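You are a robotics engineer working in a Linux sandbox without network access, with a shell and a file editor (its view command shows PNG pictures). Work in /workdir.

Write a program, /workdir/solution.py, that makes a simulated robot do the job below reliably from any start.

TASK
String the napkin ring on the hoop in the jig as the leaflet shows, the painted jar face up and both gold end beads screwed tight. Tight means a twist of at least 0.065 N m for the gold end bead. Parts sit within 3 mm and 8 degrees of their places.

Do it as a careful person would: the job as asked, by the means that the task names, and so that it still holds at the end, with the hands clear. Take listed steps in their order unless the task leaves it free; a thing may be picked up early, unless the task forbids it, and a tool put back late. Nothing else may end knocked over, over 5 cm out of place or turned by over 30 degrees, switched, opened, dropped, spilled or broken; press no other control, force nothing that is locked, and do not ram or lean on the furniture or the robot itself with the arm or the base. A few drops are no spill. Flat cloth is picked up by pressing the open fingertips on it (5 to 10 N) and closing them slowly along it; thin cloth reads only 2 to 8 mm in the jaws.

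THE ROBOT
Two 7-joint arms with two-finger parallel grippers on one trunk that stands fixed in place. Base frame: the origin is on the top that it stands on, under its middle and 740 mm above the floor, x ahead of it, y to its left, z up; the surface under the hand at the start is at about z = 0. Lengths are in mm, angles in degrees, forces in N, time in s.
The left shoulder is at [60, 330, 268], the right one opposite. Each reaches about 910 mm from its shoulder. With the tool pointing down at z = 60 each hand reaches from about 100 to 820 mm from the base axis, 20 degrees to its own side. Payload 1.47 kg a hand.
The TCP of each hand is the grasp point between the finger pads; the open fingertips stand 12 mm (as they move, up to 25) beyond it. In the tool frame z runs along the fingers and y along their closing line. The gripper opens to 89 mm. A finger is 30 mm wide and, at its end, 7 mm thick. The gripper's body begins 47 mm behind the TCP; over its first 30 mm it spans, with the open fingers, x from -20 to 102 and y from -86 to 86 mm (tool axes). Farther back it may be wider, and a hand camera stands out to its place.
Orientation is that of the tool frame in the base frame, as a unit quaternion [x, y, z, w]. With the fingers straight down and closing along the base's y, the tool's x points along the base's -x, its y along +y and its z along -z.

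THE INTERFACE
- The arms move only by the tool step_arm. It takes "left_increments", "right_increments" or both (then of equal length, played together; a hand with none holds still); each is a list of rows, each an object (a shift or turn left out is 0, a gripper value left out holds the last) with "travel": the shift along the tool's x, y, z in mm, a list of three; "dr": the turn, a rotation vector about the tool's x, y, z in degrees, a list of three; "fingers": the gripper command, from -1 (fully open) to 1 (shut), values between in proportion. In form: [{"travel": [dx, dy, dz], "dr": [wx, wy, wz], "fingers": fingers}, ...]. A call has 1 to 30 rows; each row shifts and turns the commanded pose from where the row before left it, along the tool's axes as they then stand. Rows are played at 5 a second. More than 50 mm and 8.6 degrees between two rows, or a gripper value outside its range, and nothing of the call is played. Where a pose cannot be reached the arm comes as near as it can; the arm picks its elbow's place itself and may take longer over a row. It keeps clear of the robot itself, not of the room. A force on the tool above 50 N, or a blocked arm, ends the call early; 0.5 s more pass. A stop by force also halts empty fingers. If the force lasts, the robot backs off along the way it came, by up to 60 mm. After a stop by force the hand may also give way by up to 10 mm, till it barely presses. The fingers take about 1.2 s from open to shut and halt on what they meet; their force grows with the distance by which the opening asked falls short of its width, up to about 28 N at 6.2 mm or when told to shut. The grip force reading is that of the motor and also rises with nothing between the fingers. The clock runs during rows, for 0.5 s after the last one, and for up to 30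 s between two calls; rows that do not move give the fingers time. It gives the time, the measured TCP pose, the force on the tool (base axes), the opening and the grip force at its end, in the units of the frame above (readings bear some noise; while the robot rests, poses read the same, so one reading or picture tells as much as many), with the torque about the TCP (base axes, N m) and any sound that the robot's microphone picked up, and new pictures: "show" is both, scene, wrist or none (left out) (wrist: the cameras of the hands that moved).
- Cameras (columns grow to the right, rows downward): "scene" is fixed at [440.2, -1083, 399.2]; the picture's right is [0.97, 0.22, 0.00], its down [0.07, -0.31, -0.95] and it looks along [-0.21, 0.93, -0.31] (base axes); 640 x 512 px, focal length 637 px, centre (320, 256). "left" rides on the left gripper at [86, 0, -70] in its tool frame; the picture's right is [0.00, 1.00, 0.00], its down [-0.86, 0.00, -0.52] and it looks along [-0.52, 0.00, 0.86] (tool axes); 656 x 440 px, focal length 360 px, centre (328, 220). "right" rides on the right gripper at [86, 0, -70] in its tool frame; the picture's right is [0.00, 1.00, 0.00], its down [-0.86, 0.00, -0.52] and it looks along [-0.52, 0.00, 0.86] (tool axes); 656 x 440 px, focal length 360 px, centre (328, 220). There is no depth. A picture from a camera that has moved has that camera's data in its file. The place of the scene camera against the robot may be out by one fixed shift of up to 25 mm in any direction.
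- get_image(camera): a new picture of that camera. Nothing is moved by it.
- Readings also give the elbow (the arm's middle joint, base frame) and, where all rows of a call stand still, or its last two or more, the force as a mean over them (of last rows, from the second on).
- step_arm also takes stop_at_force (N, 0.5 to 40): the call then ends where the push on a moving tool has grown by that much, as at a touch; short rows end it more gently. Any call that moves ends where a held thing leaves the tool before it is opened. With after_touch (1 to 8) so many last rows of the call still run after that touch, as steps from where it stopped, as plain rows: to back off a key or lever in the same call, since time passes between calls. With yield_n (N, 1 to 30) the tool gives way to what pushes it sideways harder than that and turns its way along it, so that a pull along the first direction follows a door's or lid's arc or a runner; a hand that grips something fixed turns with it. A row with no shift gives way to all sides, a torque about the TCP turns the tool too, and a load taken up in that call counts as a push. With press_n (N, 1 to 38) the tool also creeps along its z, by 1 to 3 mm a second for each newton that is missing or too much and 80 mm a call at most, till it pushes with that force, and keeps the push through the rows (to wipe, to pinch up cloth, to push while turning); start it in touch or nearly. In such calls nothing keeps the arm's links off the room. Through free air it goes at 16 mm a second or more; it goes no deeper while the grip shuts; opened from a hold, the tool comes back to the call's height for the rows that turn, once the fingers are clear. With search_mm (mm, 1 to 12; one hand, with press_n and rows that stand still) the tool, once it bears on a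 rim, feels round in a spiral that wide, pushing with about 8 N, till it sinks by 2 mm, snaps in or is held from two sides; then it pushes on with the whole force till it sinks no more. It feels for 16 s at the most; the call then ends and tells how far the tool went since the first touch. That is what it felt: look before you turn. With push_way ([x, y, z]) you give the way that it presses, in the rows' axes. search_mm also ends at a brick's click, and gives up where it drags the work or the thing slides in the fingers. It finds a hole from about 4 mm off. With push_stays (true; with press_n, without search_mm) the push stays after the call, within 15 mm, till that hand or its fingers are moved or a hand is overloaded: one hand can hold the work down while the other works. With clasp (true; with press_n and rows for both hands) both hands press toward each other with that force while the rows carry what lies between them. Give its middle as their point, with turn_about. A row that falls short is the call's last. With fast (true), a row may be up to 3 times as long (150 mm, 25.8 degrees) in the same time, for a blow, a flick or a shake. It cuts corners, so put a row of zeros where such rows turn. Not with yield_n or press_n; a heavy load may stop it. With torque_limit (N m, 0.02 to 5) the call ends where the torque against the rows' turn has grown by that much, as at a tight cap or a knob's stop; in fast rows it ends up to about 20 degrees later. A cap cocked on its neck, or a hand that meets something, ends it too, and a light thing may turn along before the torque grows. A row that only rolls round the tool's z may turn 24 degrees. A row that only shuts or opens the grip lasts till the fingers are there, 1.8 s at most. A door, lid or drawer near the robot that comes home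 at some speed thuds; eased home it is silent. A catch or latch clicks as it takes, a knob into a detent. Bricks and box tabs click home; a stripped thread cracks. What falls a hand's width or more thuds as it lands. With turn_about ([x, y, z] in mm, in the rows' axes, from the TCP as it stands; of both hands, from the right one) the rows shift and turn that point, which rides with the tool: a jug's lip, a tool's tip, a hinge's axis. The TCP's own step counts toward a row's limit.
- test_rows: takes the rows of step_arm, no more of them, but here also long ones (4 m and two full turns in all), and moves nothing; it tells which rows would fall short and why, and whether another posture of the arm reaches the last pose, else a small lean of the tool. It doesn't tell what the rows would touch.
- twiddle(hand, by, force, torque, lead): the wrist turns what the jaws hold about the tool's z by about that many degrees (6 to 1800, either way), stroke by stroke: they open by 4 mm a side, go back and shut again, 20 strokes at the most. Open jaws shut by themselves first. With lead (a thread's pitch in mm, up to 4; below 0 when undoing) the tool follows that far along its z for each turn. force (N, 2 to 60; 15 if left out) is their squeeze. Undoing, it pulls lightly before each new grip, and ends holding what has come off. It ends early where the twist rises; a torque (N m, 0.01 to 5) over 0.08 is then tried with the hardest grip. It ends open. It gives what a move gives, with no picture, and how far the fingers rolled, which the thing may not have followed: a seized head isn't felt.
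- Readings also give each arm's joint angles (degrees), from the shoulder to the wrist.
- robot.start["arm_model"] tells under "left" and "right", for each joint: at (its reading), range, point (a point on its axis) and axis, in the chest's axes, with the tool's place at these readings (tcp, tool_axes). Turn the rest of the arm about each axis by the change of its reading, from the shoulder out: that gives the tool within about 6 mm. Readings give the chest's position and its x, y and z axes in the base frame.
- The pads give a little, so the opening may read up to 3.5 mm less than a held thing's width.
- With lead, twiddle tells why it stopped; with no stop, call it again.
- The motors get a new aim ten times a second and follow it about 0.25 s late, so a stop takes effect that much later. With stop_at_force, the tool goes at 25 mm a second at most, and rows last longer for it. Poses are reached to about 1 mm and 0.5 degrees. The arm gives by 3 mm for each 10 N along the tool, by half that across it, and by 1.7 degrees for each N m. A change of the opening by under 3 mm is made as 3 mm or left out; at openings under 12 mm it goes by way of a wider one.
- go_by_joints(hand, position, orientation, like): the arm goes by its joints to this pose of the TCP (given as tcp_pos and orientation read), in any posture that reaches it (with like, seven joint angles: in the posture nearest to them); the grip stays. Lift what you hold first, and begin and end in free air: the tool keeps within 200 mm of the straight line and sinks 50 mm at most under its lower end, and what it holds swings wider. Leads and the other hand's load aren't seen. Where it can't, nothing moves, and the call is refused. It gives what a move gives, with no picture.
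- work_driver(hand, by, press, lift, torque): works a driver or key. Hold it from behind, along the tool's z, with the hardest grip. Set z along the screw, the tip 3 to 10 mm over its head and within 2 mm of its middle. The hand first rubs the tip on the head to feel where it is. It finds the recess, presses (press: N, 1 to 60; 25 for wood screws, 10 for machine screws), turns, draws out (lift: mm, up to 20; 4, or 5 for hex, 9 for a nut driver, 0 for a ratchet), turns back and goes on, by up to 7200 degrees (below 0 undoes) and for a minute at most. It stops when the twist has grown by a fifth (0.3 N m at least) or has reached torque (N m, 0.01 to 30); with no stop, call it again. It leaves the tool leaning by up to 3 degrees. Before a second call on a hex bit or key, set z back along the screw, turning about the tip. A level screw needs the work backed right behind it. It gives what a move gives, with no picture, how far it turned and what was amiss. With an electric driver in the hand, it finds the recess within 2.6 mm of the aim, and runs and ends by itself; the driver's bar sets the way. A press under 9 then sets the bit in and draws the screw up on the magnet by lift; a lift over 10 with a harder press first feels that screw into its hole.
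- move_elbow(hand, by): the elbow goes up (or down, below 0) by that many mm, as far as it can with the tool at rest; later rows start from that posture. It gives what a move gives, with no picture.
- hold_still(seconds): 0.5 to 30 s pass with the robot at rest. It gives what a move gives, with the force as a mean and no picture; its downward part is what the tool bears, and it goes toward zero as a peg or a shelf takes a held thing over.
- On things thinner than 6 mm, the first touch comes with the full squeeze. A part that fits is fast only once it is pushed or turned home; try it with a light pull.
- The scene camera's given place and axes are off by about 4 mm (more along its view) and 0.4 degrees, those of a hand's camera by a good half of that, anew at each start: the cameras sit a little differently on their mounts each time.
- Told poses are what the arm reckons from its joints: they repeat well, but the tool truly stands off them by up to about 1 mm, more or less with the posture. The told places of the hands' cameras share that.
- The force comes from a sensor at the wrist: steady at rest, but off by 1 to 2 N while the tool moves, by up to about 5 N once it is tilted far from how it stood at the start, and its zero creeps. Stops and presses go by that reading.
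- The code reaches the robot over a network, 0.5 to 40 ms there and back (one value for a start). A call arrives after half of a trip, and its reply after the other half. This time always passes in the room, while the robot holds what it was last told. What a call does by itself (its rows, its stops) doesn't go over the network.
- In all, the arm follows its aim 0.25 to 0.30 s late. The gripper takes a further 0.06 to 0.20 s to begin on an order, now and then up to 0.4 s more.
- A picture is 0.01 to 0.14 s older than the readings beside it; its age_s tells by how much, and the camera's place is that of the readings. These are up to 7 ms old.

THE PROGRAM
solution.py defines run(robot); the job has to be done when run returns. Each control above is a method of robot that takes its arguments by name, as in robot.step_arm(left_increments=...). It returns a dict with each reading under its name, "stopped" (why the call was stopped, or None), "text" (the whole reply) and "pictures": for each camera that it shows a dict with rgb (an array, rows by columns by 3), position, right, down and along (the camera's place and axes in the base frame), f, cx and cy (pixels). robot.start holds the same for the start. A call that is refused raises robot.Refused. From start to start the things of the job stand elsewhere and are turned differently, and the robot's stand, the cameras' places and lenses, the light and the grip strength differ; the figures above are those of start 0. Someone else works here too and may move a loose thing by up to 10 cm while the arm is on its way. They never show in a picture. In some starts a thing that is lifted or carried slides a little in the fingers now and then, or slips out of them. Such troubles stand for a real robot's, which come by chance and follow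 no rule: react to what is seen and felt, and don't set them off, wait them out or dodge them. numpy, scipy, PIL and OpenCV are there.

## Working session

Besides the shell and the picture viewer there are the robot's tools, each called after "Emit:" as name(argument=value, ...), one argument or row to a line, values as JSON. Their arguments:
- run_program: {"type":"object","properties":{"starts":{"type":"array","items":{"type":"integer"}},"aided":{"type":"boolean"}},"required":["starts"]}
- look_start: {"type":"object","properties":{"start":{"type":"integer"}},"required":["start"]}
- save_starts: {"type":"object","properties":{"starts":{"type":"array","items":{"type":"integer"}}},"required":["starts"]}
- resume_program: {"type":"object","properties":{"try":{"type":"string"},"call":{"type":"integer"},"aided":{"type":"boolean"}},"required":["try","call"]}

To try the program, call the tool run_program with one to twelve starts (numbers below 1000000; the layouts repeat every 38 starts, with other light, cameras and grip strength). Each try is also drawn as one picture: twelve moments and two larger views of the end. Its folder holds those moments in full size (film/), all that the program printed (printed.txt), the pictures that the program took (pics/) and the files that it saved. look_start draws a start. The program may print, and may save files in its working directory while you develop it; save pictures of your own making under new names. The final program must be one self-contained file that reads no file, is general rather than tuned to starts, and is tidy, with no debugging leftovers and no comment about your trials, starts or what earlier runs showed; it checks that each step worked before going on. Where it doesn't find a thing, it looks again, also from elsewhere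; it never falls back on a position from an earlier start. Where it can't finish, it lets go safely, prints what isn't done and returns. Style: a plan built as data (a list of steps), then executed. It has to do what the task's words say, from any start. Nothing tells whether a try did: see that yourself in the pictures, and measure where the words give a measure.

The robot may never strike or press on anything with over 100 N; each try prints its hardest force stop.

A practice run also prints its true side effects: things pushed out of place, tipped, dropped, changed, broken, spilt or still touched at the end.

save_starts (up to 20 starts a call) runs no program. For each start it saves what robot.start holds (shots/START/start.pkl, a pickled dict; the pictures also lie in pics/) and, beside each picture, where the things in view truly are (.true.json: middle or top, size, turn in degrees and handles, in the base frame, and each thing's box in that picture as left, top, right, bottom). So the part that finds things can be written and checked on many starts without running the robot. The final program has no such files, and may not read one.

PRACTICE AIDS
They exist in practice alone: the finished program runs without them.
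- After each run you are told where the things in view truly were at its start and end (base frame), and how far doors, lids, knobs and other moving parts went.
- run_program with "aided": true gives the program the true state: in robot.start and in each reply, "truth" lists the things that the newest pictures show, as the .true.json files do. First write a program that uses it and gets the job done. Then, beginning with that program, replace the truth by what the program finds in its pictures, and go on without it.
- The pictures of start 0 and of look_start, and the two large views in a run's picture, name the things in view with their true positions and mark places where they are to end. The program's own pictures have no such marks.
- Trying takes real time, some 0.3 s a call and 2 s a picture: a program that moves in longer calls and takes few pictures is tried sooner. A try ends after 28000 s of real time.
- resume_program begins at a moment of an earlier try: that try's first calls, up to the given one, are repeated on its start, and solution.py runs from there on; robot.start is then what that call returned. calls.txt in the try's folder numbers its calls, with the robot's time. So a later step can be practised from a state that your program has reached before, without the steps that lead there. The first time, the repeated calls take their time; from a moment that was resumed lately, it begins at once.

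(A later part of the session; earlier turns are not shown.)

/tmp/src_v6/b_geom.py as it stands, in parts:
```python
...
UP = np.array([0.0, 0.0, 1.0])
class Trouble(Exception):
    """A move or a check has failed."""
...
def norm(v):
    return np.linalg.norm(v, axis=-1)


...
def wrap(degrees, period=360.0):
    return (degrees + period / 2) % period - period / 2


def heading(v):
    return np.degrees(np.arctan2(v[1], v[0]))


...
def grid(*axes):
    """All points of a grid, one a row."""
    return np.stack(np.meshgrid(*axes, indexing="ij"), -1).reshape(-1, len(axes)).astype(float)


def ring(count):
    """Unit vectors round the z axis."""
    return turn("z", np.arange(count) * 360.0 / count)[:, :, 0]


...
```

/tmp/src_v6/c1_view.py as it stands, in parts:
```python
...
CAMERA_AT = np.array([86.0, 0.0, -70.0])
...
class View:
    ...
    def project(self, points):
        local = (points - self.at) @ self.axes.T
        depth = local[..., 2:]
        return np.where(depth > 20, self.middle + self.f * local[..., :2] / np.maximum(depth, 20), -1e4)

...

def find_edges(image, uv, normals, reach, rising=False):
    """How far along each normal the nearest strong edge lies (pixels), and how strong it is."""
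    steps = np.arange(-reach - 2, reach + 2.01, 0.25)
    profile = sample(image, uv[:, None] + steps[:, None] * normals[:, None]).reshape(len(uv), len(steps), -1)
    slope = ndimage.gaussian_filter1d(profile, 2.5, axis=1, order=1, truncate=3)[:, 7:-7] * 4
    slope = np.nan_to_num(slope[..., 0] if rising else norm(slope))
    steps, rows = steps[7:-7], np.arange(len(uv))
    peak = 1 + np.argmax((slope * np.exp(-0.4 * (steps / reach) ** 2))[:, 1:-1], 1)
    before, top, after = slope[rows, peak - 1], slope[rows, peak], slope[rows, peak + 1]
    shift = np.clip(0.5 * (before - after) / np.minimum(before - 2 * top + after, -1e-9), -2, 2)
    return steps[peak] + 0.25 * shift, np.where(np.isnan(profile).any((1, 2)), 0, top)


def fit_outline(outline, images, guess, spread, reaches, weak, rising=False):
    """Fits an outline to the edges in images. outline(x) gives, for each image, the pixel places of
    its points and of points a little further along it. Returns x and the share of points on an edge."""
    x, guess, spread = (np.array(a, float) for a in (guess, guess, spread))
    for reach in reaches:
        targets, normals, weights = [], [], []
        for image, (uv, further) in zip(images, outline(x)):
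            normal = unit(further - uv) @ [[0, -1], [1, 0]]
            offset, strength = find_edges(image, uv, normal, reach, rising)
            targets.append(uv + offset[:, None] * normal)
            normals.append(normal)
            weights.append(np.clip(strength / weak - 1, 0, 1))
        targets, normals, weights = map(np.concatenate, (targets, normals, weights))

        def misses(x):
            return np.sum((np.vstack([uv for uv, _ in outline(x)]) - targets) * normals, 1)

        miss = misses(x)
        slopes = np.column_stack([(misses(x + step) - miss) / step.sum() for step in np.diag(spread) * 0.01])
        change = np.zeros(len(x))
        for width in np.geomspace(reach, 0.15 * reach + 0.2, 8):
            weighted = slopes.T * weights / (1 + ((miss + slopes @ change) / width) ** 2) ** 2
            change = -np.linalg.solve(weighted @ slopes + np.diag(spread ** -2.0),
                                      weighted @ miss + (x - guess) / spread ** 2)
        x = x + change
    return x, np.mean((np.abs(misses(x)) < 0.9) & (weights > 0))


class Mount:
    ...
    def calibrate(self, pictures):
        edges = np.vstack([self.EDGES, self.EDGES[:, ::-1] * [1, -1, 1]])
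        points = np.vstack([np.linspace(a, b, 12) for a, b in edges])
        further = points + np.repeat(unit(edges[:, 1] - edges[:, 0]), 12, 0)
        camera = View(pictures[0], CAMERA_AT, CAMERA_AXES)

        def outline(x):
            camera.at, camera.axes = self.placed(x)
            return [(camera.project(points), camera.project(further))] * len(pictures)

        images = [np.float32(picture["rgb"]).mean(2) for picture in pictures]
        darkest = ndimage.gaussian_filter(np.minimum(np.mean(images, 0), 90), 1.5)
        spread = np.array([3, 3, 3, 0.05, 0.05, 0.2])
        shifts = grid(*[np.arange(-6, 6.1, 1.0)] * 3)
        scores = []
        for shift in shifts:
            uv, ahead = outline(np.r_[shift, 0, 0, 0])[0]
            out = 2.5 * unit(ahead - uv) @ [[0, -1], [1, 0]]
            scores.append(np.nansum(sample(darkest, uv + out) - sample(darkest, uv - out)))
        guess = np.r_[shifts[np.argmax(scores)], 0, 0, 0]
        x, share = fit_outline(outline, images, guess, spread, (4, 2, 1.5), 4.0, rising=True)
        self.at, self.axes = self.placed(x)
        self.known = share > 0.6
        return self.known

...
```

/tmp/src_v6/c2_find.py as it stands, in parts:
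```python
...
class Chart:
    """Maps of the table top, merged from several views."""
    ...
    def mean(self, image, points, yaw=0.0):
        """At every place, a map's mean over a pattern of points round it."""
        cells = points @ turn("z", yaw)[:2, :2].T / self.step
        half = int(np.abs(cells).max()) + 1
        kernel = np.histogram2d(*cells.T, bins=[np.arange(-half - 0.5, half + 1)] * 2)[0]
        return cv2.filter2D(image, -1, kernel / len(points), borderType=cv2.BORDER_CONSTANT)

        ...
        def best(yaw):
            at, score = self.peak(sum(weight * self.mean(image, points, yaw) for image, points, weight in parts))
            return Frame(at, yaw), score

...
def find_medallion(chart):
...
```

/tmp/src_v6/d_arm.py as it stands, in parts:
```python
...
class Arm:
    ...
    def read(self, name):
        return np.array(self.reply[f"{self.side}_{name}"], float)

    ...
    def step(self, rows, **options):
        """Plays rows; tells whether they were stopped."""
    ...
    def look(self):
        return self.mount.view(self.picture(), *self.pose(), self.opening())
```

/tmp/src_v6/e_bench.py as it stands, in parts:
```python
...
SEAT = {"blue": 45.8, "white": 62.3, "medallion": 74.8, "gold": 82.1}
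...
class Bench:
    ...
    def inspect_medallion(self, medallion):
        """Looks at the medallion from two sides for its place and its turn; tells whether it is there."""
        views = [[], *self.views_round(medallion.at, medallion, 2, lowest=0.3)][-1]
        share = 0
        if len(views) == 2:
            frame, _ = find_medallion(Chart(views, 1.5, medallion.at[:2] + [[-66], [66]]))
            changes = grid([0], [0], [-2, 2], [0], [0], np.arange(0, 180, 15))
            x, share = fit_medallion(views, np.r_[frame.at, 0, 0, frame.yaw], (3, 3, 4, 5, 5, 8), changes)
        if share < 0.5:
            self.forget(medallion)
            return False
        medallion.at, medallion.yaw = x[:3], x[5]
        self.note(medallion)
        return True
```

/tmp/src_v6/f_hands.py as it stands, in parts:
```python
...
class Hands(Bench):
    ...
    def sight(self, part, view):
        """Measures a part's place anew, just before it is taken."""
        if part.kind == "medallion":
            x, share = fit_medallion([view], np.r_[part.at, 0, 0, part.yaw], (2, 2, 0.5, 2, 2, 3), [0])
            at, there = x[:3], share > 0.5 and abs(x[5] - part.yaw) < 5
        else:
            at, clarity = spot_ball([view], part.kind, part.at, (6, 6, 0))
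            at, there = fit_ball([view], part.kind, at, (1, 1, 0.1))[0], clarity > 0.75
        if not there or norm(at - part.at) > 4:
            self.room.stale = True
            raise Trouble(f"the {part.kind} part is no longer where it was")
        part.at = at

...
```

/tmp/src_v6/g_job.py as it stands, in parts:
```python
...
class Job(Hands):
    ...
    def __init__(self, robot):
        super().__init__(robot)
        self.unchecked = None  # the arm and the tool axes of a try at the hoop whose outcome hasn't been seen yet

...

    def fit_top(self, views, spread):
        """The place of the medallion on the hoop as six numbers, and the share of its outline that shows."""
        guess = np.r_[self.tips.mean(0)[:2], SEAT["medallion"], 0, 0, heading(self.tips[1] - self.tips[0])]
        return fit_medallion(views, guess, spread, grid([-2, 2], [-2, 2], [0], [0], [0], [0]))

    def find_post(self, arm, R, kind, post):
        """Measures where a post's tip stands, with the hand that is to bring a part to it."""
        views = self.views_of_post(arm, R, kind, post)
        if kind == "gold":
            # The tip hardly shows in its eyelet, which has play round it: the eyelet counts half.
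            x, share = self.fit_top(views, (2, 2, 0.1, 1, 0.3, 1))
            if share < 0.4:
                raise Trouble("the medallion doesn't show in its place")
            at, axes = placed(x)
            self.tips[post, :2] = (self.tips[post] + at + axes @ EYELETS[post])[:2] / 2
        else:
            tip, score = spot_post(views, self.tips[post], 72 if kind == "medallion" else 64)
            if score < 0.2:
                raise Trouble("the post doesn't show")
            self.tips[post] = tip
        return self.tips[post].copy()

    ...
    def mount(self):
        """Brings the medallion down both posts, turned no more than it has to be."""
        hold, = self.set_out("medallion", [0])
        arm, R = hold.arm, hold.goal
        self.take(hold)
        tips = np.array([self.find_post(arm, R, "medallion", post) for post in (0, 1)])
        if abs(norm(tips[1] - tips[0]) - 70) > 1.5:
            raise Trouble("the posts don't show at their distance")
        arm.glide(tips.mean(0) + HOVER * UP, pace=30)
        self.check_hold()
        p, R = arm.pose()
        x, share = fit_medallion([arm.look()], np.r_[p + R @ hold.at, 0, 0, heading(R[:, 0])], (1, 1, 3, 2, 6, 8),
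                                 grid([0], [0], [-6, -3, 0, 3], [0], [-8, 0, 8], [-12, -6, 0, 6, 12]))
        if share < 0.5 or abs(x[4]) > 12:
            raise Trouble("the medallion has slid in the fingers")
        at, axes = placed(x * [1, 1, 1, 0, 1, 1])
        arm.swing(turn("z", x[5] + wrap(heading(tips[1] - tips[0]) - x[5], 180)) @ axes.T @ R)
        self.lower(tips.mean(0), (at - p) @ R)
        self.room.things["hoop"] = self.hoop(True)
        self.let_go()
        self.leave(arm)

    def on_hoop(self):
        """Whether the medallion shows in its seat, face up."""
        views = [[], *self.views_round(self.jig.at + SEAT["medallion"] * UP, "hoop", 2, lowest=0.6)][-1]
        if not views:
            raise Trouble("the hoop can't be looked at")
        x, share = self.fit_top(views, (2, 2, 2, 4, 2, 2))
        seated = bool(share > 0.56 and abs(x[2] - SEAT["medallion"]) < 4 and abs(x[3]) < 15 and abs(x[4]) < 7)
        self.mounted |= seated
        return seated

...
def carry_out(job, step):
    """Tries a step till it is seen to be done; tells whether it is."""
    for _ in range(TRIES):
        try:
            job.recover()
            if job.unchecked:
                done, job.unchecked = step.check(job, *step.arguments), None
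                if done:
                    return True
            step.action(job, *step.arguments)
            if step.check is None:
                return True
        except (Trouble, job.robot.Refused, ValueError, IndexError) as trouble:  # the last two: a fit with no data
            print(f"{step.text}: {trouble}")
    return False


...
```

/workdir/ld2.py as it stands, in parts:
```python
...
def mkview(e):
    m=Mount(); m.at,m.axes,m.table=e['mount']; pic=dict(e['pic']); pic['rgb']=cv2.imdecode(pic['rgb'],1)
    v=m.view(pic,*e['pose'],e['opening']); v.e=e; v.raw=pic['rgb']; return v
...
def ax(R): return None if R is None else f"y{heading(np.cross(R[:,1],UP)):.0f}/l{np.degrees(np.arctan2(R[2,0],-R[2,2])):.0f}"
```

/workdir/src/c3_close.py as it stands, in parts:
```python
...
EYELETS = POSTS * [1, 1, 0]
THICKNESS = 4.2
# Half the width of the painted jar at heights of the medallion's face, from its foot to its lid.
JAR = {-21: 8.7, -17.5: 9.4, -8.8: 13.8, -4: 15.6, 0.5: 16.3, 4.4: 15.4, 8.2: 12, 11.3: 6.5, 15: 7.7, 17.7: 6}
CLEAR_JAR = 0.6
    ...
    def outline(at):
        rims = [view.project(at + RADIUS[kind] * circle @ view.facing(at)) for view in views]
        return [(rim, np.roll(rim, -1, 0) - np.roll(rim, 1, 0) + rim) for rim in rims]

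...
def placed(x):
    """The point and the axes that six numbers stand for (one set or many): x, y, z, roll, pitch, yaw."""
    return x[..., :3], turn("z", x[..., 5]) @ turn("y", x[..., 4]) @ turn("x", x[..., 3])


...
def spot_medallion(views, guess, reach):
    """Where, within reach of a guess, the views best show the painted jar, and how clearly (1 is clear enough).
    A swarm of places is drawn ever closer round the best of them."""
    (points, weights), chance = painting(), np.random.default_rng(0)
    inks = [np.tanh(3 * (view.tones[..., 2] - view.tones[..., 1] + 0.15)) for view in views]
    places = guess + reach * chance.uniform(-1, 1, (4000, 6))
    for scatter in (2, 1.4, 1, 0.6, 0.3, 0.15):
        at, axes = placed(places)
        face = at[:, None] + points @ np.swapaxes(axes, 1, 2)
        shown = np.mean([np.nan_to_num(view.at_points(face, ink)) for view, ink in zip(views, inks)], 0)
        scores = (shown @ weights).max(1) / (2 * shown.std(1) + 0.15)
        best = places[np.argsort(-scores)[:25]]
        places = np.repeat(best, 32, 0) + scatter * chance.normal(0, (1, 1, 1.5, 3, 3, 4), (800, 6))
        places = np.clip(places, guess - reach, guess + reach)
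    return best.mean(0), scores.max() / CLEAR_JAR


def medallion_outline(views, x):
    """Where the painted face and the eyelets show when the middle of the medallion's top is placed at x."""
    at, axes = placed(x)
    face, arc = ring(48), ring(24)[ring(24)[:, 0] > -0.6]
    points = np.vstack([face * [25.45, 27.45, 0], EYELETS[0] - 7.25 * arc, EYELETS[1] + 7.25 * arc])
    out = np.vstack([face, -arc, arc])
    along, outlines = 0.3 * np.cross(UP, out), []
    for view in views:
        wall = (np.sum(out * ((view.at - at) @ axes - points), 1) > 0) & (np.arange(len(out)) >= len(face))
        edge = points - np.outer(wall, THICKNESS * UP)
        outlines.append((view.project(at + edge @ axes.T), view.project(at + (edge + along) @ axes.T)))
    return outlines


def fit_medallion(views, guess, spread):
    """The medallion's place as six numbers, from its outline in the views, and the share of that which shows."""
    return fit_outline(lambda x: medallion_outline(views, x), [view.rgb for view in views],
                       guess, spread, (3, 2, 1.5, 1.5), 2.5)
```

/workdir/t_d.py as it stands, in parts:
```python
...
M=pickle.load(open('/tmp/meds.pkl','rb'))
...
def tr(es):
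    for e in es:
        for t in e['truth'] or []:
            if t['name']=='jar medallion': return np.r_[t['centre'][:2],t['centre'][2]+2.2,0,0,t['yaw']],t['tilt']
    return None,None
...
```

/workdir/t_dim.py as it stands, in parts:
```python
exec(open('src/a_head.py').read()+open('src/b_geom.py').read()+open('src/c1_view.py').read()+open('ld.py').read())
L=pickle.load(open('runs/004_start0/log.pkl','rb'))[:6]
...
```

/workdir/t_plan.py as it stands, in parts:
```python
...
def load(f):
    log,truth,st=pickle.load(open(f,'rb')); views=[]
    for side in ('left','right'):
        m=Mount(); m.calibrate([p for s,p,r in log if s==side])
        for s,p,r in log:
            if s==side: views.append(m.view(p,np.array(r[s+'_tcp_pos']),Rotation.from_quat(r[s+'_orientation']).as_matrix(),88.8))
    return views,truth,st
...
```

```bash
cd /workdir && python3 - <<'E'
p='src/c1_view.py'; s=open(p).read()
s=s.replace('''def find_edges(image, uv, normals, reach, rising=False):
    """How far along each normal the nearest strong edge lies (pixels), and how strong it is."""''','''def find_edges(image, uv, normals, reach):
    """How far along each normal the nearest strong edge lies (pixels), and how strong it is.
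    In an image of one channel, only edges that rise along the normal count."""''')
s=s.replace("slope[..., 0] if rising else norm(slope)","slope[..., 0] if image.ndim == 2 else norm(slope)")
s=s.replace("reaches, weak, rising=False):","reaches, weak):").replace("normal, reach, rising)","normal, reach)").replace("4.0, rising=True)","4.0)")
open(p,'w').write(s)
p='src/c3_close.py'; s=open(p).read()
s=s[:s.index('def medallion_outline')]+'''def medallion_outline(views, x):
    """Where the painted face, and then the eyelets, show in each view when the middle of the top is placed at x."""
    at, axes = placed(x)
    arc = ring(24)[ring(24)[:, 0] > -0.6]
    out, outlines = np.vstack([-arc, arc]), []
    eyelets = np.repeat(EYELETS, len(arc), 0) + 7.25 * out
    for view in views:
        wall = np.sum(out * ((view.at - at) @ axes - eyelets), 1) > 0
        for edge, way in ((ring(48) * FACE, ring(48)), (eyelets - np.outer(wall, THICKNESS * UP), out)):
            outlines.append([view.project(at + points @ axes.T) for points in (edge, edge + 0.3 * np.cross(UP, way))])
    return outlines


def fit_medallion(views, guess, spread):
    """The medallion's place as six numbers, made exact by its outline. The face stands out most from its rim in blue."""
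    images = [image for view in views for image in (view.rgb[..., 2].copy(), view.rgb)]
    return fit_outline(lambda x: medallion_outline(views, x), images, guess, spread, (6, 4, 2, 1.5), 2.5)
'''
s=s.replace("THICKNESS = 4.2\n","FACE, THICKNESS = np.array([25.35, 27.35, 0]), 4.2\n")
open(p,'w').write(s)
E
grep -n rising src/[a-g]*.py
cat > t_f.py <<'E'
exec(open('t_d.py').read().split('res={')[0])
allv={}; shapes=[]
def add(k,x,T,R,*more): allv.setdefault(k,[]).append(np.r_[(x-T)[:3]@R,x[3:5],wrap(x[5]-T[5],180),more])
for run,E in M.items():
    i=0
    while i<len(E):
        tag=E[i]['tag']; two=tag[:6] in('inspec','on_hoo','find_p'); es=E[i:i+1+two]; i+=1+two
        if tag.startswith('find_post') and 'medallion' in tag: continue
        T,tl=tr(es)
        if T is None: continue
        V=[mkview(e) for e in es]; p,R=es[0]['pose']
        if tag.startswith('inspect'):
            g,c=spot_medallion(V,np.r_[T[:2]+[3,-2],18,0,0,20],np.array([8,8,18,15,15,90])); x,sh=fit_medallion(V,g,(2,2,2,2,2,2)); add('insp',x,T,np.eye(3),sh,c)
        elif tag.startswith('take'):
            g,c=spot_medallion(V,T,np.array([8,8,0,0,0,20])); x,sh=fit_medallion(V,g,(2,2,.5,2,2,2)); add('sight',x,T,R,sh,c)
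        elif tag.startswith('mount'):
            G=np.r_[p+R[:,2]*11.4,0,0,heading(R[:,0])]
            for name,reach in (('A',(0,0,9,7,25,50)),('B',(1,1,9,7,25,50)),('C',(4,4,9,7,25,50))):
                g,c=spot_medallion(V,G,np.array(reach)); x,sh=fit_medallion(V,g,(1,1,3,2,6,3)); add(name,x,T,R,sh,c)
        elif T[2]>60:
            G=np.r_[T[:2],74.8,0,0,T[5]]
            if tag.startswith('on_hoop'):
                g,c=spot_medallion(V,G,np.array([6,6,0,0,0,20])); x,sh=fit_medallion(V,g,(2,2,2,4,2,2)); add('hoop',x,T,np.eye(3),sh,c)
            else:
                g,c=spot_medallion(V,G,np.array([6,6,0,0,0,20])); x,sh=fit_medallion(V,g,(2,2,.1,1,.3,1)); add('gold',x,T,R,sh,c)
for k,v in allv.items(): print(k,len(v),'\n  mean',np.mean(v,0),'\n  sd  ',np.std(v,0),'\n  min ',np.min(v,0),'\n  max ',np.max(v,0))
E
python3 t_f.py
```

```text
insp 35 
  mean [ 0.04 -0.01  0.26  0.01  0.05  0.67  0.81  1.52] 
  sd   [0.45 0.48 0.43 0.87 0.52 4.18 0.11 0.02] 
  min  [-1.   -1.04 -0.83 -2.92 -0.93 -0.65  0.39  1.47] 
  max  [ 1.02  1.06  1.02  2.31  1.74 24.96  0.94  1.54]
sight 34 
  mean [-0.33 -0.05  0.08  0.15  0.15  0.01  0.93  1.49] 
  sd   [0.5  0.58 0.11 0.22 0.29 0.28 0.07 0.08] 
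  min  [-1.26 -1.54 -0.14 -0.35 -0.33 -0.53  0.77  1.26] 
  max  [0.5  1.08 0.25 0.85 0.67 0.56 1.   1.54]
A 32 
  mean [-0.45  0.06  0.27 -0.53  0.28 -0.04  0.69  1.41] 
  sd   [0.56 0.53 0.61 1.01 0.26 0.35 0.04 0.08] 
  min  [-1.43 -0.91 -1.1  -4.61 -0.62 -0.91  0.56  1.29] 
  max  [0.71 1.26 1.32 0.85 0.74 0.65 0.76 1.52]
B 32 
  mean [-0.08  0.04 -0.11 -0.73  0.05 -0.04  0.7   1.44] 
  sd   [0.6  0.53 0.64 1.01 0.22 0.33 0.04 0.07] 
  min  [-1.35 -0.92 -1.65 -4.79 -0.38 -0.85  0.59  1.32] 
  max  [1.05 1.25 1.12 0.79 0.47 0.62 0.77 1.55]
C 32 
  mean [ 0.32  0.01 -0.54 -0.74 -0.21 -0.01  0.7   1.43] 
  sd   [0.59 0.52 0.67 1.05 0.29 0.32 0.04 0.08] 
  min  [-0.65 -0.91 -1.99 -4.82 -0.99 -0.85  0.6   1.31] 
  max  [1.59 1.25 0.65 0.77 0.44 0.65 0.76 1.54]
hoop 55 
  mean [-0.23 -0.17  0.37  0.4  -0.41 -0.07  0.79  1.5 ] 
  sd   [0.5  0.5  0.57 2.65 1.06 0.43 0.07 0.04] 
  min  [-2.19 -1.03 -1.   -5.24 -3.17 -1.16  0.55  1.39] 
  max  [0.88 1.04 1.6  6.33 1.57 0.9  0.93 1.55]
gold 69 
  mean [-0.28  0.05  0.48 -0.12  0.03  0.01  0.71  1.45] 
  sd   [0.53 0.59 0.6  0.48 0.08 0.42 0.14 0.07] 
  min  [-1.7  -1.38  0.35 -1.2  -0.16 -1.31  0.29  1.25] 
  max  [0.77 1.34 4.4  0.9  0.22 0.82 0.96 1.54]
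```

```bash
cd /workdir && sed -i 's/^def add(k,x,T,R,\*more): .*/def add(k,x,T,R,*more):\n    allv.setdefault(k,[]).append(np.r_[(x-T)[:3]@R,x[3:5],wrap(x[5]-T[5],180),more])\n    if more[0]<0.58: print(k,run,es[0]["i"],allv[k][-1],"spot",g,"T",T)/' t_f.py && python3 t_f.py | grep spot
```

```text
gold 020_start0 82 [-0.74 -0.24  0.38 -0.26  0.11 -0.42  0.44  1.38] spot [ 308.39 -207.73   74.8     0.      0.    -46.28] T [ 309.  -208.    75.2    0.     0.   -45. ]
gold 022_start53 82 [-0.7   1.18  0.39  0.35 -0.01  0.66  0.58  1.38] spot [ 534.66   78.14   74.8     0.      0.   -179.71] T [ 536.    79.    75.2    0.     0.  -180. ]
gold 022_start56 147 [-1.08 -0.8   0.39  0.33  0.14  0.21  0.49  1.39] spot [ 308.39 -208.3    74.8     0.      0.    -44.41] T [ 309.  -209.    75.2    0.     0.   -45. ]
gold 022_start56 163 [-0.37  0.11  4.4  -0.18 -0.   -0.32  0.41  1.37] spot [ 324.66 -201.87   74.8     0.      0.    -65.47] T [ 323.  -204.    79.2    0.     0.   -65. ]
gold 022_start56 176 [-0.61 -1.02  3.41 -0.29  0.04 -1.31  0.29  1.39] spot [ 322.17 -200.4    74.8     0.      0.    -66.36] T [ 321.  -202.    78.2    0.     0.   -66. ]
gold 029_start49 134 [-1.34 -0.51  0.39 -0.37  0.1  -0.71  0.54  1.3 ] spot [ 235.69 -278.96   74.8     0.      0.    -45.07] T [ 236.  -278.    75.2    0.     0.   -44. ]
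hoop 029_start49 141 [-2.19 -0.48 -0.8  -3.82  0.56 -0.27  0.55  1.52] spot [ 235.35 -278.32   74.8     0.      0.    -44.33] T [ 237.  -278.    75.2    0.     0.   -44. ]
gold 035_start23 95 [-1.7  -0.03  0.4   0.26  0.04  0.07  0.55  1.49] spot [535.42  77.75  74.8    0.     0.    -0.71] T [536.   79.   75.2   0.    0.    0. ]
A 035_start37 73 [-1.31 -0.4   0.47 -0.74  0.26 -0.01  0.56  1.35] spot [ 272.22 -243.71  128.68   -0.37    0.96  -43.97] T [ 273.  -245.   129.2    0.     0.   -44. ]
gold 035_start37 77 [ 0.77 -1.33  0.38 -0.84  0.13 -0.28  0.43  1.35] spot [ 271.81 -241.72   74.8     0.      0.    -45.68] T [ 271.  -243.    75.2    0.     0.   -45. ]
insp 035_start68 71 [-0.6  -0.19  1.    0.14  1.74 24.96  0.39  1.53] spot [ 401.28 -341.45   26.41   -0.19   -1.07  -40.94] T [ 401.  -342.    24.2    0.     0.   -69. ]
gold 035_start68 82 [-0.11 -0.75  0.38 -0.92  0.16  0.24  0.48  1.4 ] spot [ 272.94 -244.29   74.8     0.      0.    -44.97] T [ 273.  -245.    75.2    0.     0.   -45. ]
gold 038_start35 77 [ 0.11 -0.06  0.38 -0.27  0.07 -0.76  0.54  1.41] spot [ 272.19 -243.01   74.8     0.      0.    -46.08] T [ 272.  -243.    75.2    0.     0.   -45. ]
```

```bash
cd /workdir && python3 - <<'E'
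def sub(p,a,b):
    s=open(p).read(); assert a in s,(p,a); open(p,'w').write(s.replace(a,b))
p='src/c3_close.py'
sub(p,"return best.mean(0), scores.max() / CLEAR_JAR","return best[0], scores.max() / CLEAR_JAR")
s=open(p).read()
s=s[:s.index('def fit_medallion')]+'''def fit_medallion(views, guess, reach):
    """The medallion's place as six numbers, found by its jar and made exact by its outline, and whether the jar
    shows clearly. The face is told from its gold rim in the blue channel."""
    x, clarity = spot_medallion(views, guess, np.array(reach))
    images = [image for view in views for image in (view.rgb[..., 2].copy(), view.rgb)]
    spread = np.clip(np.divide(reach, 3), 0.1, 3)
    return fit_outline(lambda x: medallion_outline(views, x), images, x, spread, (6, 4, 2, 1.5), 2.5)[0], clarity >= 1
'''
open(p,'w').write(s)
p='src/e_bench.py'
sub(p,'''        share = 0
        if len(views) == 2:
            frame, _ = find_medallion(Chart(views, 1.5, medallion.at[:2] + [[-66], [66]]))
            changes = grid([0], [0], [-2, 2], [0], [0], np.arange(0, 180, 15))
            x, share = fit_medallion(views, np.r_[frame.at, 0, 0, frame.yaw], (3, 3, 4, 5, 5, 8), changes)
        if share < 0.5:
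''','''        there = False
        if len(views) == 2:
            frame, _ = find_medallion(Chart(views, 1.5, medallion.at[:2] + [[-66], [66]]))
            x, there = fit_medallion(views, np.r_[frame.at[:2], 16, 0, 0, frame.yaw], (8, 8, 16, 12, 12, 100))
        if not there:
''')
p='src/f_hands.py'
sub(p,'''            x, share = fit_medallion([view], np.r_[part.at, 0, 0, part.yaw], (2, 2, 0.5, 2, 2, 3), [0])
            at, there = x[:3], share > 0.5 and abs(x[5] - part.yaw) < 5
''','''            x, there = fit_medallion([view], np.r_[part.at, 0, 0, part.yaw], (8, 8, 1, 6, 6, 20))
            at, there = x[:3], there and abs(x[5] - part.yaw) < 5
''')
p='src/g_job.py'
sub(p,'''    def fit_top(self, views, spread):
        """The place of the medallion on the hoop as six numbers, and the share of its outline that shows."""
        guess = np.r_[self.tips.mean(0)[:2], SEAT["medallion"], 0, 0, heading(self.tips[1] - self.tips[0])]
        return fit_medallion(views, guess, spread, grid([-2, 2], [-2, 2], [0], [0], [0], [0]))
''','''    def find_eyelets(self, views, reach):
        """Where the views show the medallion's eyelets; None unless they lie round both posts, jar face up."""
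        guess = np.r_[self.tips.mean(0)[:2], SEAT["medallion"], 0, 0, heading(self.tips[1] - self.tips[0])]
        x, there = fit_medallion(views, guess, reach)
        at, axes = placed(x)
        eyelets = at + EYELETS @ axes.T
        return eyelets if there and abs(x[3]) < 15 and norm((eyelets - self.tips)[:, :2]).max() < 6 else None
''')
sub(p,'''            x, share = self.fit_top(views, (2, 2, 0.1, 1, 0.3, 1))
            if share < 0.4:
                raise Trouble("the medallion doesn't show in its place")
            at, axes = placed(x)
            self.tips[post, :2] = (self.tips[post] + at + axes @ EYELETS[post])[:2] / 2
''','''            eyelets = self.find_eyelets(views, (6, 6, 0, 3, 1, 6))
            if eyelets is None:
                raise Trouble("the medallion doesn't show in its place")
            self.tips[post, :2] = (self.tips + eyelets)[post, :2] / 2
''')
sub(p,'''        x, share = fit_medallion([arm.look()], np.r_[p + R @ hold.at, 0, 0, heading(R[:, 0])], (1, 1, 3, 2, 6, 8),
                                 grid([0], [0], [-6, -3, 0, 3], [0], [-8, 0, 8], [-12, -6, 0, 6, 12]))
        if share < 0.5 or abs(x[4]) > 12:
''','''        x, there = fit_medallion([arm.look()], np.r_[p + R @ hold.at, 0, 0, heading(R[:, 0])], (1, 1, 9, 7, 25, 50))
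        if not there or abs(x[4]) > 12 or abs(x[5] - heading(R[:, 0])) > 20:
''')
sub(p,'''        x, share = self.fit_top(views, (2, 2, 2, 4, 2, 2))
        seated = bool(share > 0.56 and abs(x[2] - SEAT["medallion"]) < 4 and abs(x[3]) < 15 and abs(x[4]) < 7)
''','''        eyelets = self.find_eyelets(views, (6, 6, 12, 15, 10, 20))
        seated = eyelets is not None and bool(np.abs(eyelets[:, 2] - SEAT["medallion"]).max() < 6)
''')
E
cat > t_f.py <<'E'
exec(open('t_d.py').read().split('def old_fit')[0])
def tr(es):
    for e in es:
        for t in e['truth'] or []:
            if t['name']=='jar medallion': return np.r_[t['centre'][:2],t['centre'][2]+2.2,0,0,t['yaw']],t['tilt']
    return None,None
allv={}
def add(k,x,T,R,there):
    v=np.r_[(x-T)[:3]@R,x[3:5],wrap(x[5]-T[5],180),there]; allv.setdefault(k,[]).append(v)
    if not there or np.abs(v[:3]).max()>2.2 or abs(v[5])>1.5 or abs(x[4])>3.5: print(k,run,es[0]['i'],v,T)
for run,E in M.items():
    i=0
    while i<len(E):
        tag=E[i]['tag']; two=tag[:6] in('inspec','on_hoo','find_p'); es=E[i:i+1+two]; i+=1+two
        if tag.startswith('find_post') and 'medallion' in tag: continue
        T,tl=tr(es)
        if T is None: continue
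        V=[mkview(e) for e in es]; p,R=es[0]['pose']
        if tag.startswith('inspect'):
            frame,_=find_medallion(Chart(V,1.5,T[:2]+[[-66],[66]]))
            x,ok=fit_medallion(V,np.r_[frame.at[:2],16,0,0,frame.yaw],(8,8,16,12,12,100)); add('insp',x,T,np.eye(3),ok); last=x
        elif tag.startswith('take'):
            x,ok=fit_medallion(V,last*[1,1,1,0,0,1],(8,8,1,6,6,20)); add('sight',x,T,R,ok)
        elif tag.startswith('mount'):
            G=np.r_[p+R[:,2]*11.4,0,0,heading(R[:,0])]
            x,ok=fit_medallion(V,G,(1,1,9,7,25,50)); add('mount',x,T,R,ok)
        elif T[2]>60:
            G=np.r_[T[:2]+[1.5,-1],74.8,0,0,T[5]+1]
            if tag.startswith('on_hoop'): x,ok=fit_medallion(V,G,(6,6,12,15,10,20)); add('hoop',x,T,np.eye(3),ok)
            else: x,ok=fit_medallion(V,G,(6,6,0,3,1,6)); add('gold',x,T,R,ok)
for k,v in allv.items(): print(k,len(v),'\n  mean',np.mean(v,0),'\n  sd  ',np.std(v,0),'\n  min ',np.min(v,0),'\n  max ',np.max(v,0))
E
python3 t_f.py
```

```text
gold 022_start56 163 [-0.76 -1.01  4.4  -2.3   1.01 -1.59  1.  ] [ 323.  -204.    79.2    0.     0.   -65. ]
gold 022_start56 176 [-0.46 -1.13  3.39 -3.18  0.98 -2.33  1.  ] [ 321.  -202.    78.2    0.     0.   -66. ]
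hoop 029_start49 141 [-2.27 -0.91  0.74  6.   -4.9  -0.16  1.  ] [ 237.  -278.    75.2    0.     0.   -44. ]
mount 029_start63 106 [ 1.59  0.61 -2.28  0.21 -0.94  0.44  1.  ] [ 236.  -279.   121.2    0.     0.   134. ]
hoop 029_start63 141 [ 0.57 -0.26  1.2   5.74 -2.66  1.59  1.  ] [ 236.  -279.    75.2    0.     0.   135. ]
hoop 035_start34 89 [-0.11 -0.89  0.58  0.8   7.73  0.46  1.  ] [ 272.  -243.    75.2    0.     0.   -45. ]
hoop 035_start36 88 [ 0.3  -0.83  0.7  -2.62  4.64 -0.01  1.  ] [ 272.  -243.    75.2    0.     0.   -45. ]
hoop 035_start68 79 [ 0.1  -0.25  0.49  0.89  3.61  0.91  1.  ] [ 273.  -245.    75.2    0.     0.   -45. ]
hoop 035_start68 97 [-0.66 -0.61  1.77  6.79 -4.42 -0.25  1.  ] [ 273.  -243.    75.2    0.     0.   -45. ]
hoop 038_start16 84 [ 0.57  0.65  0.34 -1.03 -7.16  0.56  1.  ] [ 251.   223.    75.2    0.     0.  -135. ]
hoop 038_start17 71 [ 0.93 -0.7   1.34  6.43  4.87  0.99  1.  ] [466.  -81.   75.2   0.    0.    0. ]
hoop 038_start19 114 [-0.52 -0.69  1.82  7.56 -4.5  -0.5   1.  ] [ 273.  -173.    75.2    0.     0.   -44. ]
hoop 038_start19 116 [  1.34  -0.     0.94 -11.41   6.46   0.72   1.  ] [ 273.  -173.    75.2    0.     0.   -44. ]
hoop 038_start19 118 [-0.36 -0.69  1.58  6.81 -3.95 -0.52  1.  ] [ 273.  -173.    75.2    0.     0.   -44. ]
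hoop 038_start31 101 [ 0.66  1.51  0.62  4.19 -4.84 -0.49  1.  ] [535.   79.   75.2   0.    0.  180. ]
hoop 038_start35 92 [-0.01 -0.78  0.83 -0.86  5.26  0.01  1.  ] [ 272.  -243.    75.2    0.     0.   -45. ]
insp 35 
  mean [ 0.04 -0.01  0.29  0.52  0.02 -0.05  1.  ] 
  sd   [0.45 0.48 0.49 1.01 0.42 0.33 0.  ] 
  min  [-1.   -1.04 -0.81 -1.17 -0.95 -0.66  1.  ] 
  max  [1.   1.11 1.61 4.48 0.85 0.63 1.  ]
sight 34 
  mean [ 0.14 -0.07 -0.76 -0.1  -0.1   0.03  1.  ] 
  sd   [0.53 0.58 0.54 0.54 0.53 0.29 0.  ] 
  min  [-0.86 -1.57 -1.85 -1.23 -0.95 -0.47  1.  ] 
  max  [1.03 1.11 0.66 0.74 0.89 0.72 1.  ]
mount 32 
  mean [ 0.25  0.01 -0.45 -0.61 -0.14 -0.02  1.  ] 
  sd   [0.59 0.51 0.71 1.07 0.31 0.33 0.  ] 
  min  [-0.73 -1.01 -2.28 -4.8  -0.94 -0.86  1.  ] 
  max  [1.62 1.2  0.51 0.79 0.44 0.66 1.  ]
hoop 55 
  mean [-0.16 -0.18  0.5   1.94 -0.07  0.02  1.  ] 
  sd   [0.6  0.67 0.68 3.68 2.79 0.54 0.  ] 
  min  [ -2.27  -1.22  -1.08 -11.41  -7.16  -1.09   1.  ] 
  max  [1.34 1.52 1.82 8.77 7.73 1.59 1.  ]
gold 69 
  mean [-0.25  0.06  0.5  -0.48  0.14 -0.04  1.  ] 
  sd   [0.54 0.6  0.59 0.93 0.7  0.53 0.  ] 
  min  [-1.67 -1.33  0.37 -3.18 -0.98 -2.33  1.  ] 
  max  [0.74 1.27 4.4  1.82 1.01 0.9  1.  ]
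```

```bash
cd /workdir && python3 - <<'E'
def sub(p,a,b):
    s=open(p).read(); assert a in s,(p,a); open(p,'w').write(s.replace(a,b))
p='src/g_job.py'
sub(p,"if there and abs(x[3]) < 15 and norm((eyelets - self.tips)[:, :2]).max() < 6 else None","if there and norm((eyelets - self.tips)[:, :2]).max() < 6.5 else None")
sub(p,"(6, 6, 12, 15, 10, 20))","(6, 6, 12, 8, 5, 20))")
sub(p,'''bool(np.abs(eyelets[:, 2] - SEAT["medallion"]).max() < 6)''','''bool(abs(eyelets[:, 2].mean() - SEAT["medallion"]) < 4)''')
sub(p,'''            if job.unchecked:
                done, job.unchecked = step.check(job, *step.arguments), None
                if done:
                    return True
''','''            if job.tried and step.check(job, *step.arguments):
                job.tried = None
                return True
''')
sub(p,'''self.unchecked = None  # the arm and the tool axes of a try at the hoop whose outcome hasn't been seen yet''','''self.tried = None  # the arm and the tool axes of the last try at the hoop, till that is seen to have worked''')
s=open(p).read().replace('self.unchecked','self.tried'); open(p,'w').write(s)
E
grep -n "unchecked\|\.tried" src/*.py dry.py; sed -i 's/(6,6,12,15,10,20)/(6,6,12,8,5,20)/' t_f.py; python3 t_f.py | grep -A4 -E '^hoop 55'
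cat > t_g.py <<'E'
exec(open('ld3.py').read())
D=pickle.load(open('/tmp/r039.pkl','rb'))
pairs={'380':[65],'382':[60],'385':[60],'387':[69],'388':[69],'390':[75],'393':[78],'394':[94],'401':[72,87,102,131],'402':[69],'404':[72],'408':[80]}
for s,I in pairs.items():
    E,t=D['039_start'+s]; c=np.array(t['centre']); T=np.r_[c[:2],24.3,0,0,t['yaw']]
    def err(x,T=T): return np.r_[(x-T)[:5],wrap(x[5]-T[5],180)].round(1)
    for i in I:
        V=[mkview(e) for e in E[i:i+2]]; frame,sc=find_medallion(Chart(V,1.5,c[:2]+[[-66],[66]]))
        x,ok=fit_medallion(V,np.r_[frame.at[:2],16,0,0,frame.yaw],(8,8,16,12,12,100))
        E[i+2]['opening']=74; y,ok2=fit_medallion([mkview(E[i+2])],x*[1,1,1,0,0,1],(8,8,1,6,6,20)); out=f"{s} {err(x)} {ok} sight {norm((y-x)[:3]):.1f} {y[5]-x[5]:.1f} {ok2}"
        if i==I[-1]:
            e=E[i+7]; e['opening']=57.6; p,R=e['pose']; G=np.r_[p+R[:,2]*11.4,0,0,heading(R[:,0])]
            z,ok=fit_medallion([mkview(e)],G,(1,1,9,7,25,50)); out+=f" hand {err(z,G)} {ok}"
        print(out)
E
python3 t_g.py; cat dry.py | head -50
```

```text
src/g_job.py:15:        self.tried = None  # the arm and the tool axes of the last try at the hoop, till that is seen to have worked
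src/g_job.py:59:        self.tried = arm, R
src/g_job.py:100:        return spot_ball(self.views_of_post(*self.tried, kind, post), kind, seat, (3, 3, 3))[1] > 0.9
src/g_job.py:228:            if job.tried and step.check(job, *step.arguments):
src/g_job.py:229:                job.tried = None
hoop 55 
  mean [-0.18 -0.18  0.51  2.88  0.36 -0.02  1.  ] 
  sd   [0.54 0.68 0.69 2.95 2.2  0.54 0.  ] 
  min  [-2.33 -1.15 -1.1  -5.58 -4.05 -1.08  1.  ] 
  max  [0.77 1.54 2.11 8.9  4.91 1.29 1.  ]
380 [-1.   0.7  1.   7.1 -8.  -0.2] True sight 0.7 -0.3 True hand [ 0.8 -0.7  2.5 -0.3  0.8 31. ] True
382 [ 1.2  1.4  2.7 -2.5  3.4  2. ] True sight 2.2 -1.7 True hand [ 0.6  0.1 -0.1 -1.   0.6  0.4] True
385 [-1.5 -1.1 -0.5  2.7  0.4  0.6] True sight 1.1 -0.0 True hand [ 0.1 -0.8  3.9 -5.   0.3 -0. ] True
387 [ 0.3 -0.5  0.   0.5 -0.   0.3] True sight 0.9 -0.1 True hand [ 0.1 -1.   1.6 -1.3  0.1 -0.1] True
388 [-0.3 -0.5  0.5 -0.1  0.5  0.7] True sight 0.9 -0.5 True hand [ 0.7 -0.2  2.3  0.1 -0.7 -0.1] True
390 [-2.  -0.   2.1 -6.3 -7.4 -0.6] True sight 2.0 0.6 True hand [ 0.1 -0.5  0.3 -1.1  0.3  0.5] True
393 [ 0.5  0.4 -2.2 -1.1 -0.5 -0.2] True sight 2.1 -0.3 True hand [ 0.1 -1.   1.7 -0.8 -0.4 -0.2] True
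394 [-0.2  1.1  1.7 -2.5 -0.1 -0.1] True sight 0.9 0.1 True hand [ 1.   0.1  1.1 -1.1  0.  -0.1] True
401 [ 0.4  0.5  0.3 -0.  -0.2  0.5] True sight 3.6 0.0 True
401 [ 0.5  0.4  0.4 -0.5 -0.3  0.4] True sight 4.1 0.4 True
401 [ 0.7  0.3  1.4 -0.2  0.1  0.3] True sight 4.1 0.4 True
401 [-2.8  0.6  1.5  0.2  2.  -0. ] True sight 0.8 0.6 True hand [ 1.   0.3  1.9 -1.5 -0.4 -4.6] True
402 [-0.6 -0.6  0.5  8.9 -1.5 -1.5] True sight 1.4 1.7 True hand [ 0.1 -0.3  0.3 -1.2 -0.  -0.3] True
404 [-0.4 -0.3 -0.3  0.3  0.8 -0. ] True sight 0.5 0.1 True hand [ 0.8 -0.8  0.  -0.4  0.2 -0.1] True
408 [-0.2  0.1 -0.1  0.4  0.1 -0.3] True sight 1.0 -0.3 True hand [ 0.5  0.2  0.5 -1.5 -0.3  0.1] True
# kinematic dry run of the whole plan on true layouts: planning failures, effort, legs
import os; os.environ['OMP_NUM_THREADS']=os.environ['OPENBLAS_NUM_THREADS']='1'
exec(open("ld2.py").read())
import json,time,collections
N=int(sys.argv[1]); VERB=len(sys.argv)>2
st=pickle.load(open(f'shots/{N}/start.pkl','rb')); T={}
for c in ['scene','left','right']:
    for t in json.load(open(f'shots/{N}/pics/000_{c}.true.json'))['things']: T[(t['name'],tuple(t['centre']))]=t
T=list(T.values())
for r in glob.glob('runs/02*_start*/log.pkl'):
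    if int(r.split('start')[1].split('/')[0])%38==N:
        D={}
        for e in pickle.load(open(r,'rb'))[:12]:
            for t in e['truth'] or []: D[(t['name'],tuple(t['centre']))]=t
        if len(D)>len(T): T=list(D.values())
        break
if not all(any(w in t['name'] for t in T) for w in ('hoop','jar','leaflet')): print(N,'incomplete'); sys.exit()
for k,z in (('blue',8),('white',8),('gold',6)):
    while sum(t['name'].startswith(k) for t in T)<2:
        C=np.array([t['centre'] for t in T]); G=grid(np.arange(250,600,30),np.arange(-400,401,30),[z]); L=[t for t in T if 'leaflet' in t['name']][0]
        G=G[(np.abs(Frame(np.array(L['centre']),L['yaw']).local(G)[:,:2])>[290,170]).any(1)]
        T.append(dict(name=k+' bead',centre=G[np.argmax(np.minimum(norm(G[:,None]-C).min(1),130))].tolist(),yaw=0,tilt=0))
def named(w): return [t for t in T if w in t['name']]
def fr(t): return Frame(np.r_[t['centre'][:2],0.],t['yaw'])
BE=[dict(kind=t['name'].split()[0],at=np.array(t['centre'],float),hole=turn('z',t['yaw'])@turn('y',t['tilt'])@-UP) for t in T if t['name'].endswith('bead')]
S=collections.Counter(); NOTES=[]
class Rob:
    start=st
    class Refused(Exception): pass
    def arm(s,side): return j.arms[side=='right']
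    def go_by_joints(s,hand,position,like,orientation):
        a=s.arm(hand); S['legs']+=1; S['carry']+=bool(j.hold); S['high']=max(S['high'],round(position[2])*bool(j.hold)); S['flip']+=abs(like[4])>100; aim=a.aim; put(a,np.array(like),a.opening()); return dict(a.reply,stopped=None)
    def hold_still(s,seconds): return dict(j.hold.arm.reply)
    def step_arm(s,turn_about=(0,0,0),**k):
        side='left' if 'left_increments' in k else 'right'; a=s.arm(side); p,R=a.pose(); w=a.opening(); q=a.joints(); aim=a.aim; stopped=None
        for r in k[side+'_increments']:
            p=p+R@r.get('travel',[0,0,0]); R=R@Rotation.from_rotvec(r.get('dr',[0,0,0]),degrees=True).as_matrix()
            if 'fingers' in r: w=max((1-r['fingers'])*OPEN/2,WIDTH[KIND[0]])
        if k.get('torque_limit') and len(k[side+'_increments'])==30: stopped='torque'; p,R=a.pose()
        if k.get('stop_at_force')==3 and j.hold and len(k[side+'_increments'])<30: stopped='touch'; p=p+6*UP
        Q=a.kinematics.inverse(p,R)
        if len(Q): q=Q[np.argmin(norm(Q-q)+3*a.kinematics.strain(Q))]
        else: NOTES.append(f'row out of reach {p.round()}')
        put(a,q,w); a.aim=aim; a.reply.update({side+'_tcp_pos':p,side+'_orientation':Rotation.from_matrix(R).as_quat()}); return dict(a.reply,stopped=stopped)
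KIND=['gold']
class V:
    def __init__(s,at): s.at=at
    def way_to(s,p): return unit(p-s.at)
    def within(s,*a): return s
    def hide(s,*a): pass
```

```bash
cd /workdir && cat > t_h.py <<'E'
exec(open('ld3.py').read())
D=pickle.load(open('/tmp/r039.pkl','rb'))
for s,I in (('401',(72,73,74,87,88,89,102,103,104,117,118,131,132,133)),('382',(60,61,62)),('390',(75,76,77)),('380',(65,66,67)),('404',(72,73,74))):
    E,t=D['039_start'+s]; c=np.array(t['centre']); T=np.r_[c[:2],24.3,0,0,t['yaw']]
    for i in I:
        e=E[i]; v=mkview(e); p,R=e['pose']; x,ok=fit_medallion([v],T,(8,8,0,0,0,10))
        print(s,i,e['side'],ax(R),p.round(),'age',e['pic']['age_s'],'err',(x-T)[:2],'tool',(x-T)[:3]@R,'mount',e['mount'][0]-CAMERA_AT)
E
python3 t_h.py; sed -n 345,375p runs/039_start401/calls.txt
```

```text
401 72 left y-140/l26 [ 565. -106.   62.] age 0.034 err [0.5  0.46] tool [ 0.62 -0.03  0.3 ] mount [ 1.88 -1.76 -2.03]
401 73 left y60/l6 [600. -68.  72.] age 0.042 err [0.4  0.75] tool [-0.85  0.03 -0.1 ] mount [ 1.88 -1.76 -2.03]
401 74 right y-136/l-0 [593. -81.  89.] age 0.024 err [-3.07  0.22] tool [-2.05 -2.29  0.01] mount [-0.59 -2.15  0.77]
401 87 left y-160/l26 [559. -96.  63.] age 0.023 err [0.65 0.33] tool [ 0.66 -0.08  0.31] mount [ 1.88 -1.76 -2.03]
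401 88 left y60/l7 [600. -69.  72.] age 0.038 err [0.5  0.66] tool [-0.81 -0.1  -0.11] mount [ 1.88 -1.76 -2.03]
401 89 right y-165/l0 [593. -81.  88.] age 0.037 err [-3.12  0.28] tool [-2.94 -1.09  0.01] mount [-0.59 -2.15  0.77]
401 102 left y-160/l27 [559. -95.  63.] age 0.051 err [ 0.73 -0.02] tool [0.61 0.27 0.28] mount [ 1.88 -1.76 -2.03]
401 103 left y60/l6 [600. -67.  73.] age 0.026 err [0.81 0.98] tool [-1.24 -0.22 -0.16] mount [ 1.88 -1.76 -2.03]
401 104 right y-166/l-0 [593. -80.  88.] age 0.02 err [-3.38  0.94] tool [-3.03 -1.75  0.02] mount [-0.59 -2.15  0.77]
401 117 left y-160/l26 [559. -95.  62.] age 0.038 err [0.35 0.22] tool [ 0.36 -0.09  0.18] mount [ 1.88 -1.76 -2.03]
401 118 left y60/l6 [600. -67.  72.] age 0.026 err [0.79 0.78] tool [-1.06 -0.29 -0.13] mount [ 1.88 -1.76 -2.03]
401 131 right y160/l26 [557. -70.  63.] age 0.038 err [-4.2   1.09] tool [-3.88  0.42 -1.9 ] mount [-0.59 -2.15  0.77]
401 132 right y20/l6 [609. -77.  72.] age 0.021 err [-1.97  0.2 ] tool [1.77 0.86 0.21] mount [-0.59 -2.15  0.77]
401 133 right y-165/l-0 [590. -82.  93.] age 0.042 err [-2.92  0.37] tool [-2.73 -1.1   0.02] mount [-0.59 -2.15  0.77]
382 60 right y-60/l26 [ 566. -180.   62.] age 0.048 err [ 0.13 -0.52] tool [-0.47 -0.14 -0.21] mount [ 2.66  0.8  -2.56]
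382 61 right y100/l6 [ 546. -129.   72.] age 0.016 err [0.82 2.59] tool [-2.4  -1.25 -0.27] mount [ 2.66  0.8  -2.56]
382 62 right y-167/l0 [ 550. -148.   95.] age 0.041 err [-1.7   1.56] tool [-1.3  -1.9  -0.01] mount [ 2.66  0.8  -2.56]
390 75 right y140/l26 [ 206. -197.   62.] age 0.043 err [-2.02  0.97] tool [-1.96  0.55 -0.93] mount [-1.    0.23  4.39]
390 76 right y-60/l6 [ 244. -236.   72.] age 0.051 err [ 0.47 -0.24] tool [-0.44  0.29 -0.04] mount [-1.    0.23  4.39]
390 77 left y91/l-0 [ 236. -221.   94.] age 0.022 err [-0.3   1.09] tool [-1.1   0.28  0.01] mount [1.74 0.18 1.7 ]
380 65 right y120/l26 [ 416. -379.   62.] age 0.052 err [-2.03  1.32] tool [-1.94  1.1  -0.96] mount [-1.6  -2.47 -1.11]
380 66 right y-20/l6 [ 453. -417.   72.] age 0.044 err [ 0.4  -0.79] tool [-0.64 -0.61 -0.04] mount [-1.6  -2.47 -1.11]
380 67 right y84/l0 [ 435. -409.   90.] age 0.049 err [-0.5   0.87] tool [-0.82  0.58 -0.01] mount [-1.6  -2.47 -1.11]
404 72 left y140/l26 [ 281. -302.   63.] age 0.039 err [-0.24 -0.42] tool [0.07 0.47 0.04] mount [ 2.01 -0.29 -3.77]
404 73 left y-0/l6 [ 325. -324.   72.] age 0.04 err [-0.56 -0.43] tool [ 0.56 -0.43  0.06] mount [ 2.01 -0.29 -3.77]
404 74 left y151/l-0 [ 307. -323.   95.] age 0.042 err [-0.69  0.09] tool [-0.64  0.25 -0.  ] mount [ 2.01 -0.29 -3.77]
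345 560.7 s step_arm
346 560.7 s get_image
347 562.0 s step_arm
348 562.0 s get_image
349 564.3 s step_arm
350 565.7 s go_by_joints
351 566.8 s go_by_joints
352 566.8 s get_image
353 569.3 s go_by_joints
354 571.0 s go_by_joints
355 572.7 s go_by_joints
356 574.4 s go_by_joints
357 574.5 s get_image
358 577.4 s go_by_joints
359 578.8 s go_by_joints
360 580.1 s go_by_joints
361 582.2 s go_by_joints
362 583.5 s go_by_joints
363 584.9 s step_arm
364 587.2 s go_by_joints
365 588.5 s go_by_joints
366 589.8 s go_by_joints
367 591.8 s go_by_joints
368 593.1 s go_by_joints
369 593.1 s get_image
370 595.4 s step_arm
371 597.5 s go_by_joints
372 598.8 s go_by_joints
373 600.0 s go_by_joints
374 602.0 s go_by_joints
375 602.0 s get_image
```

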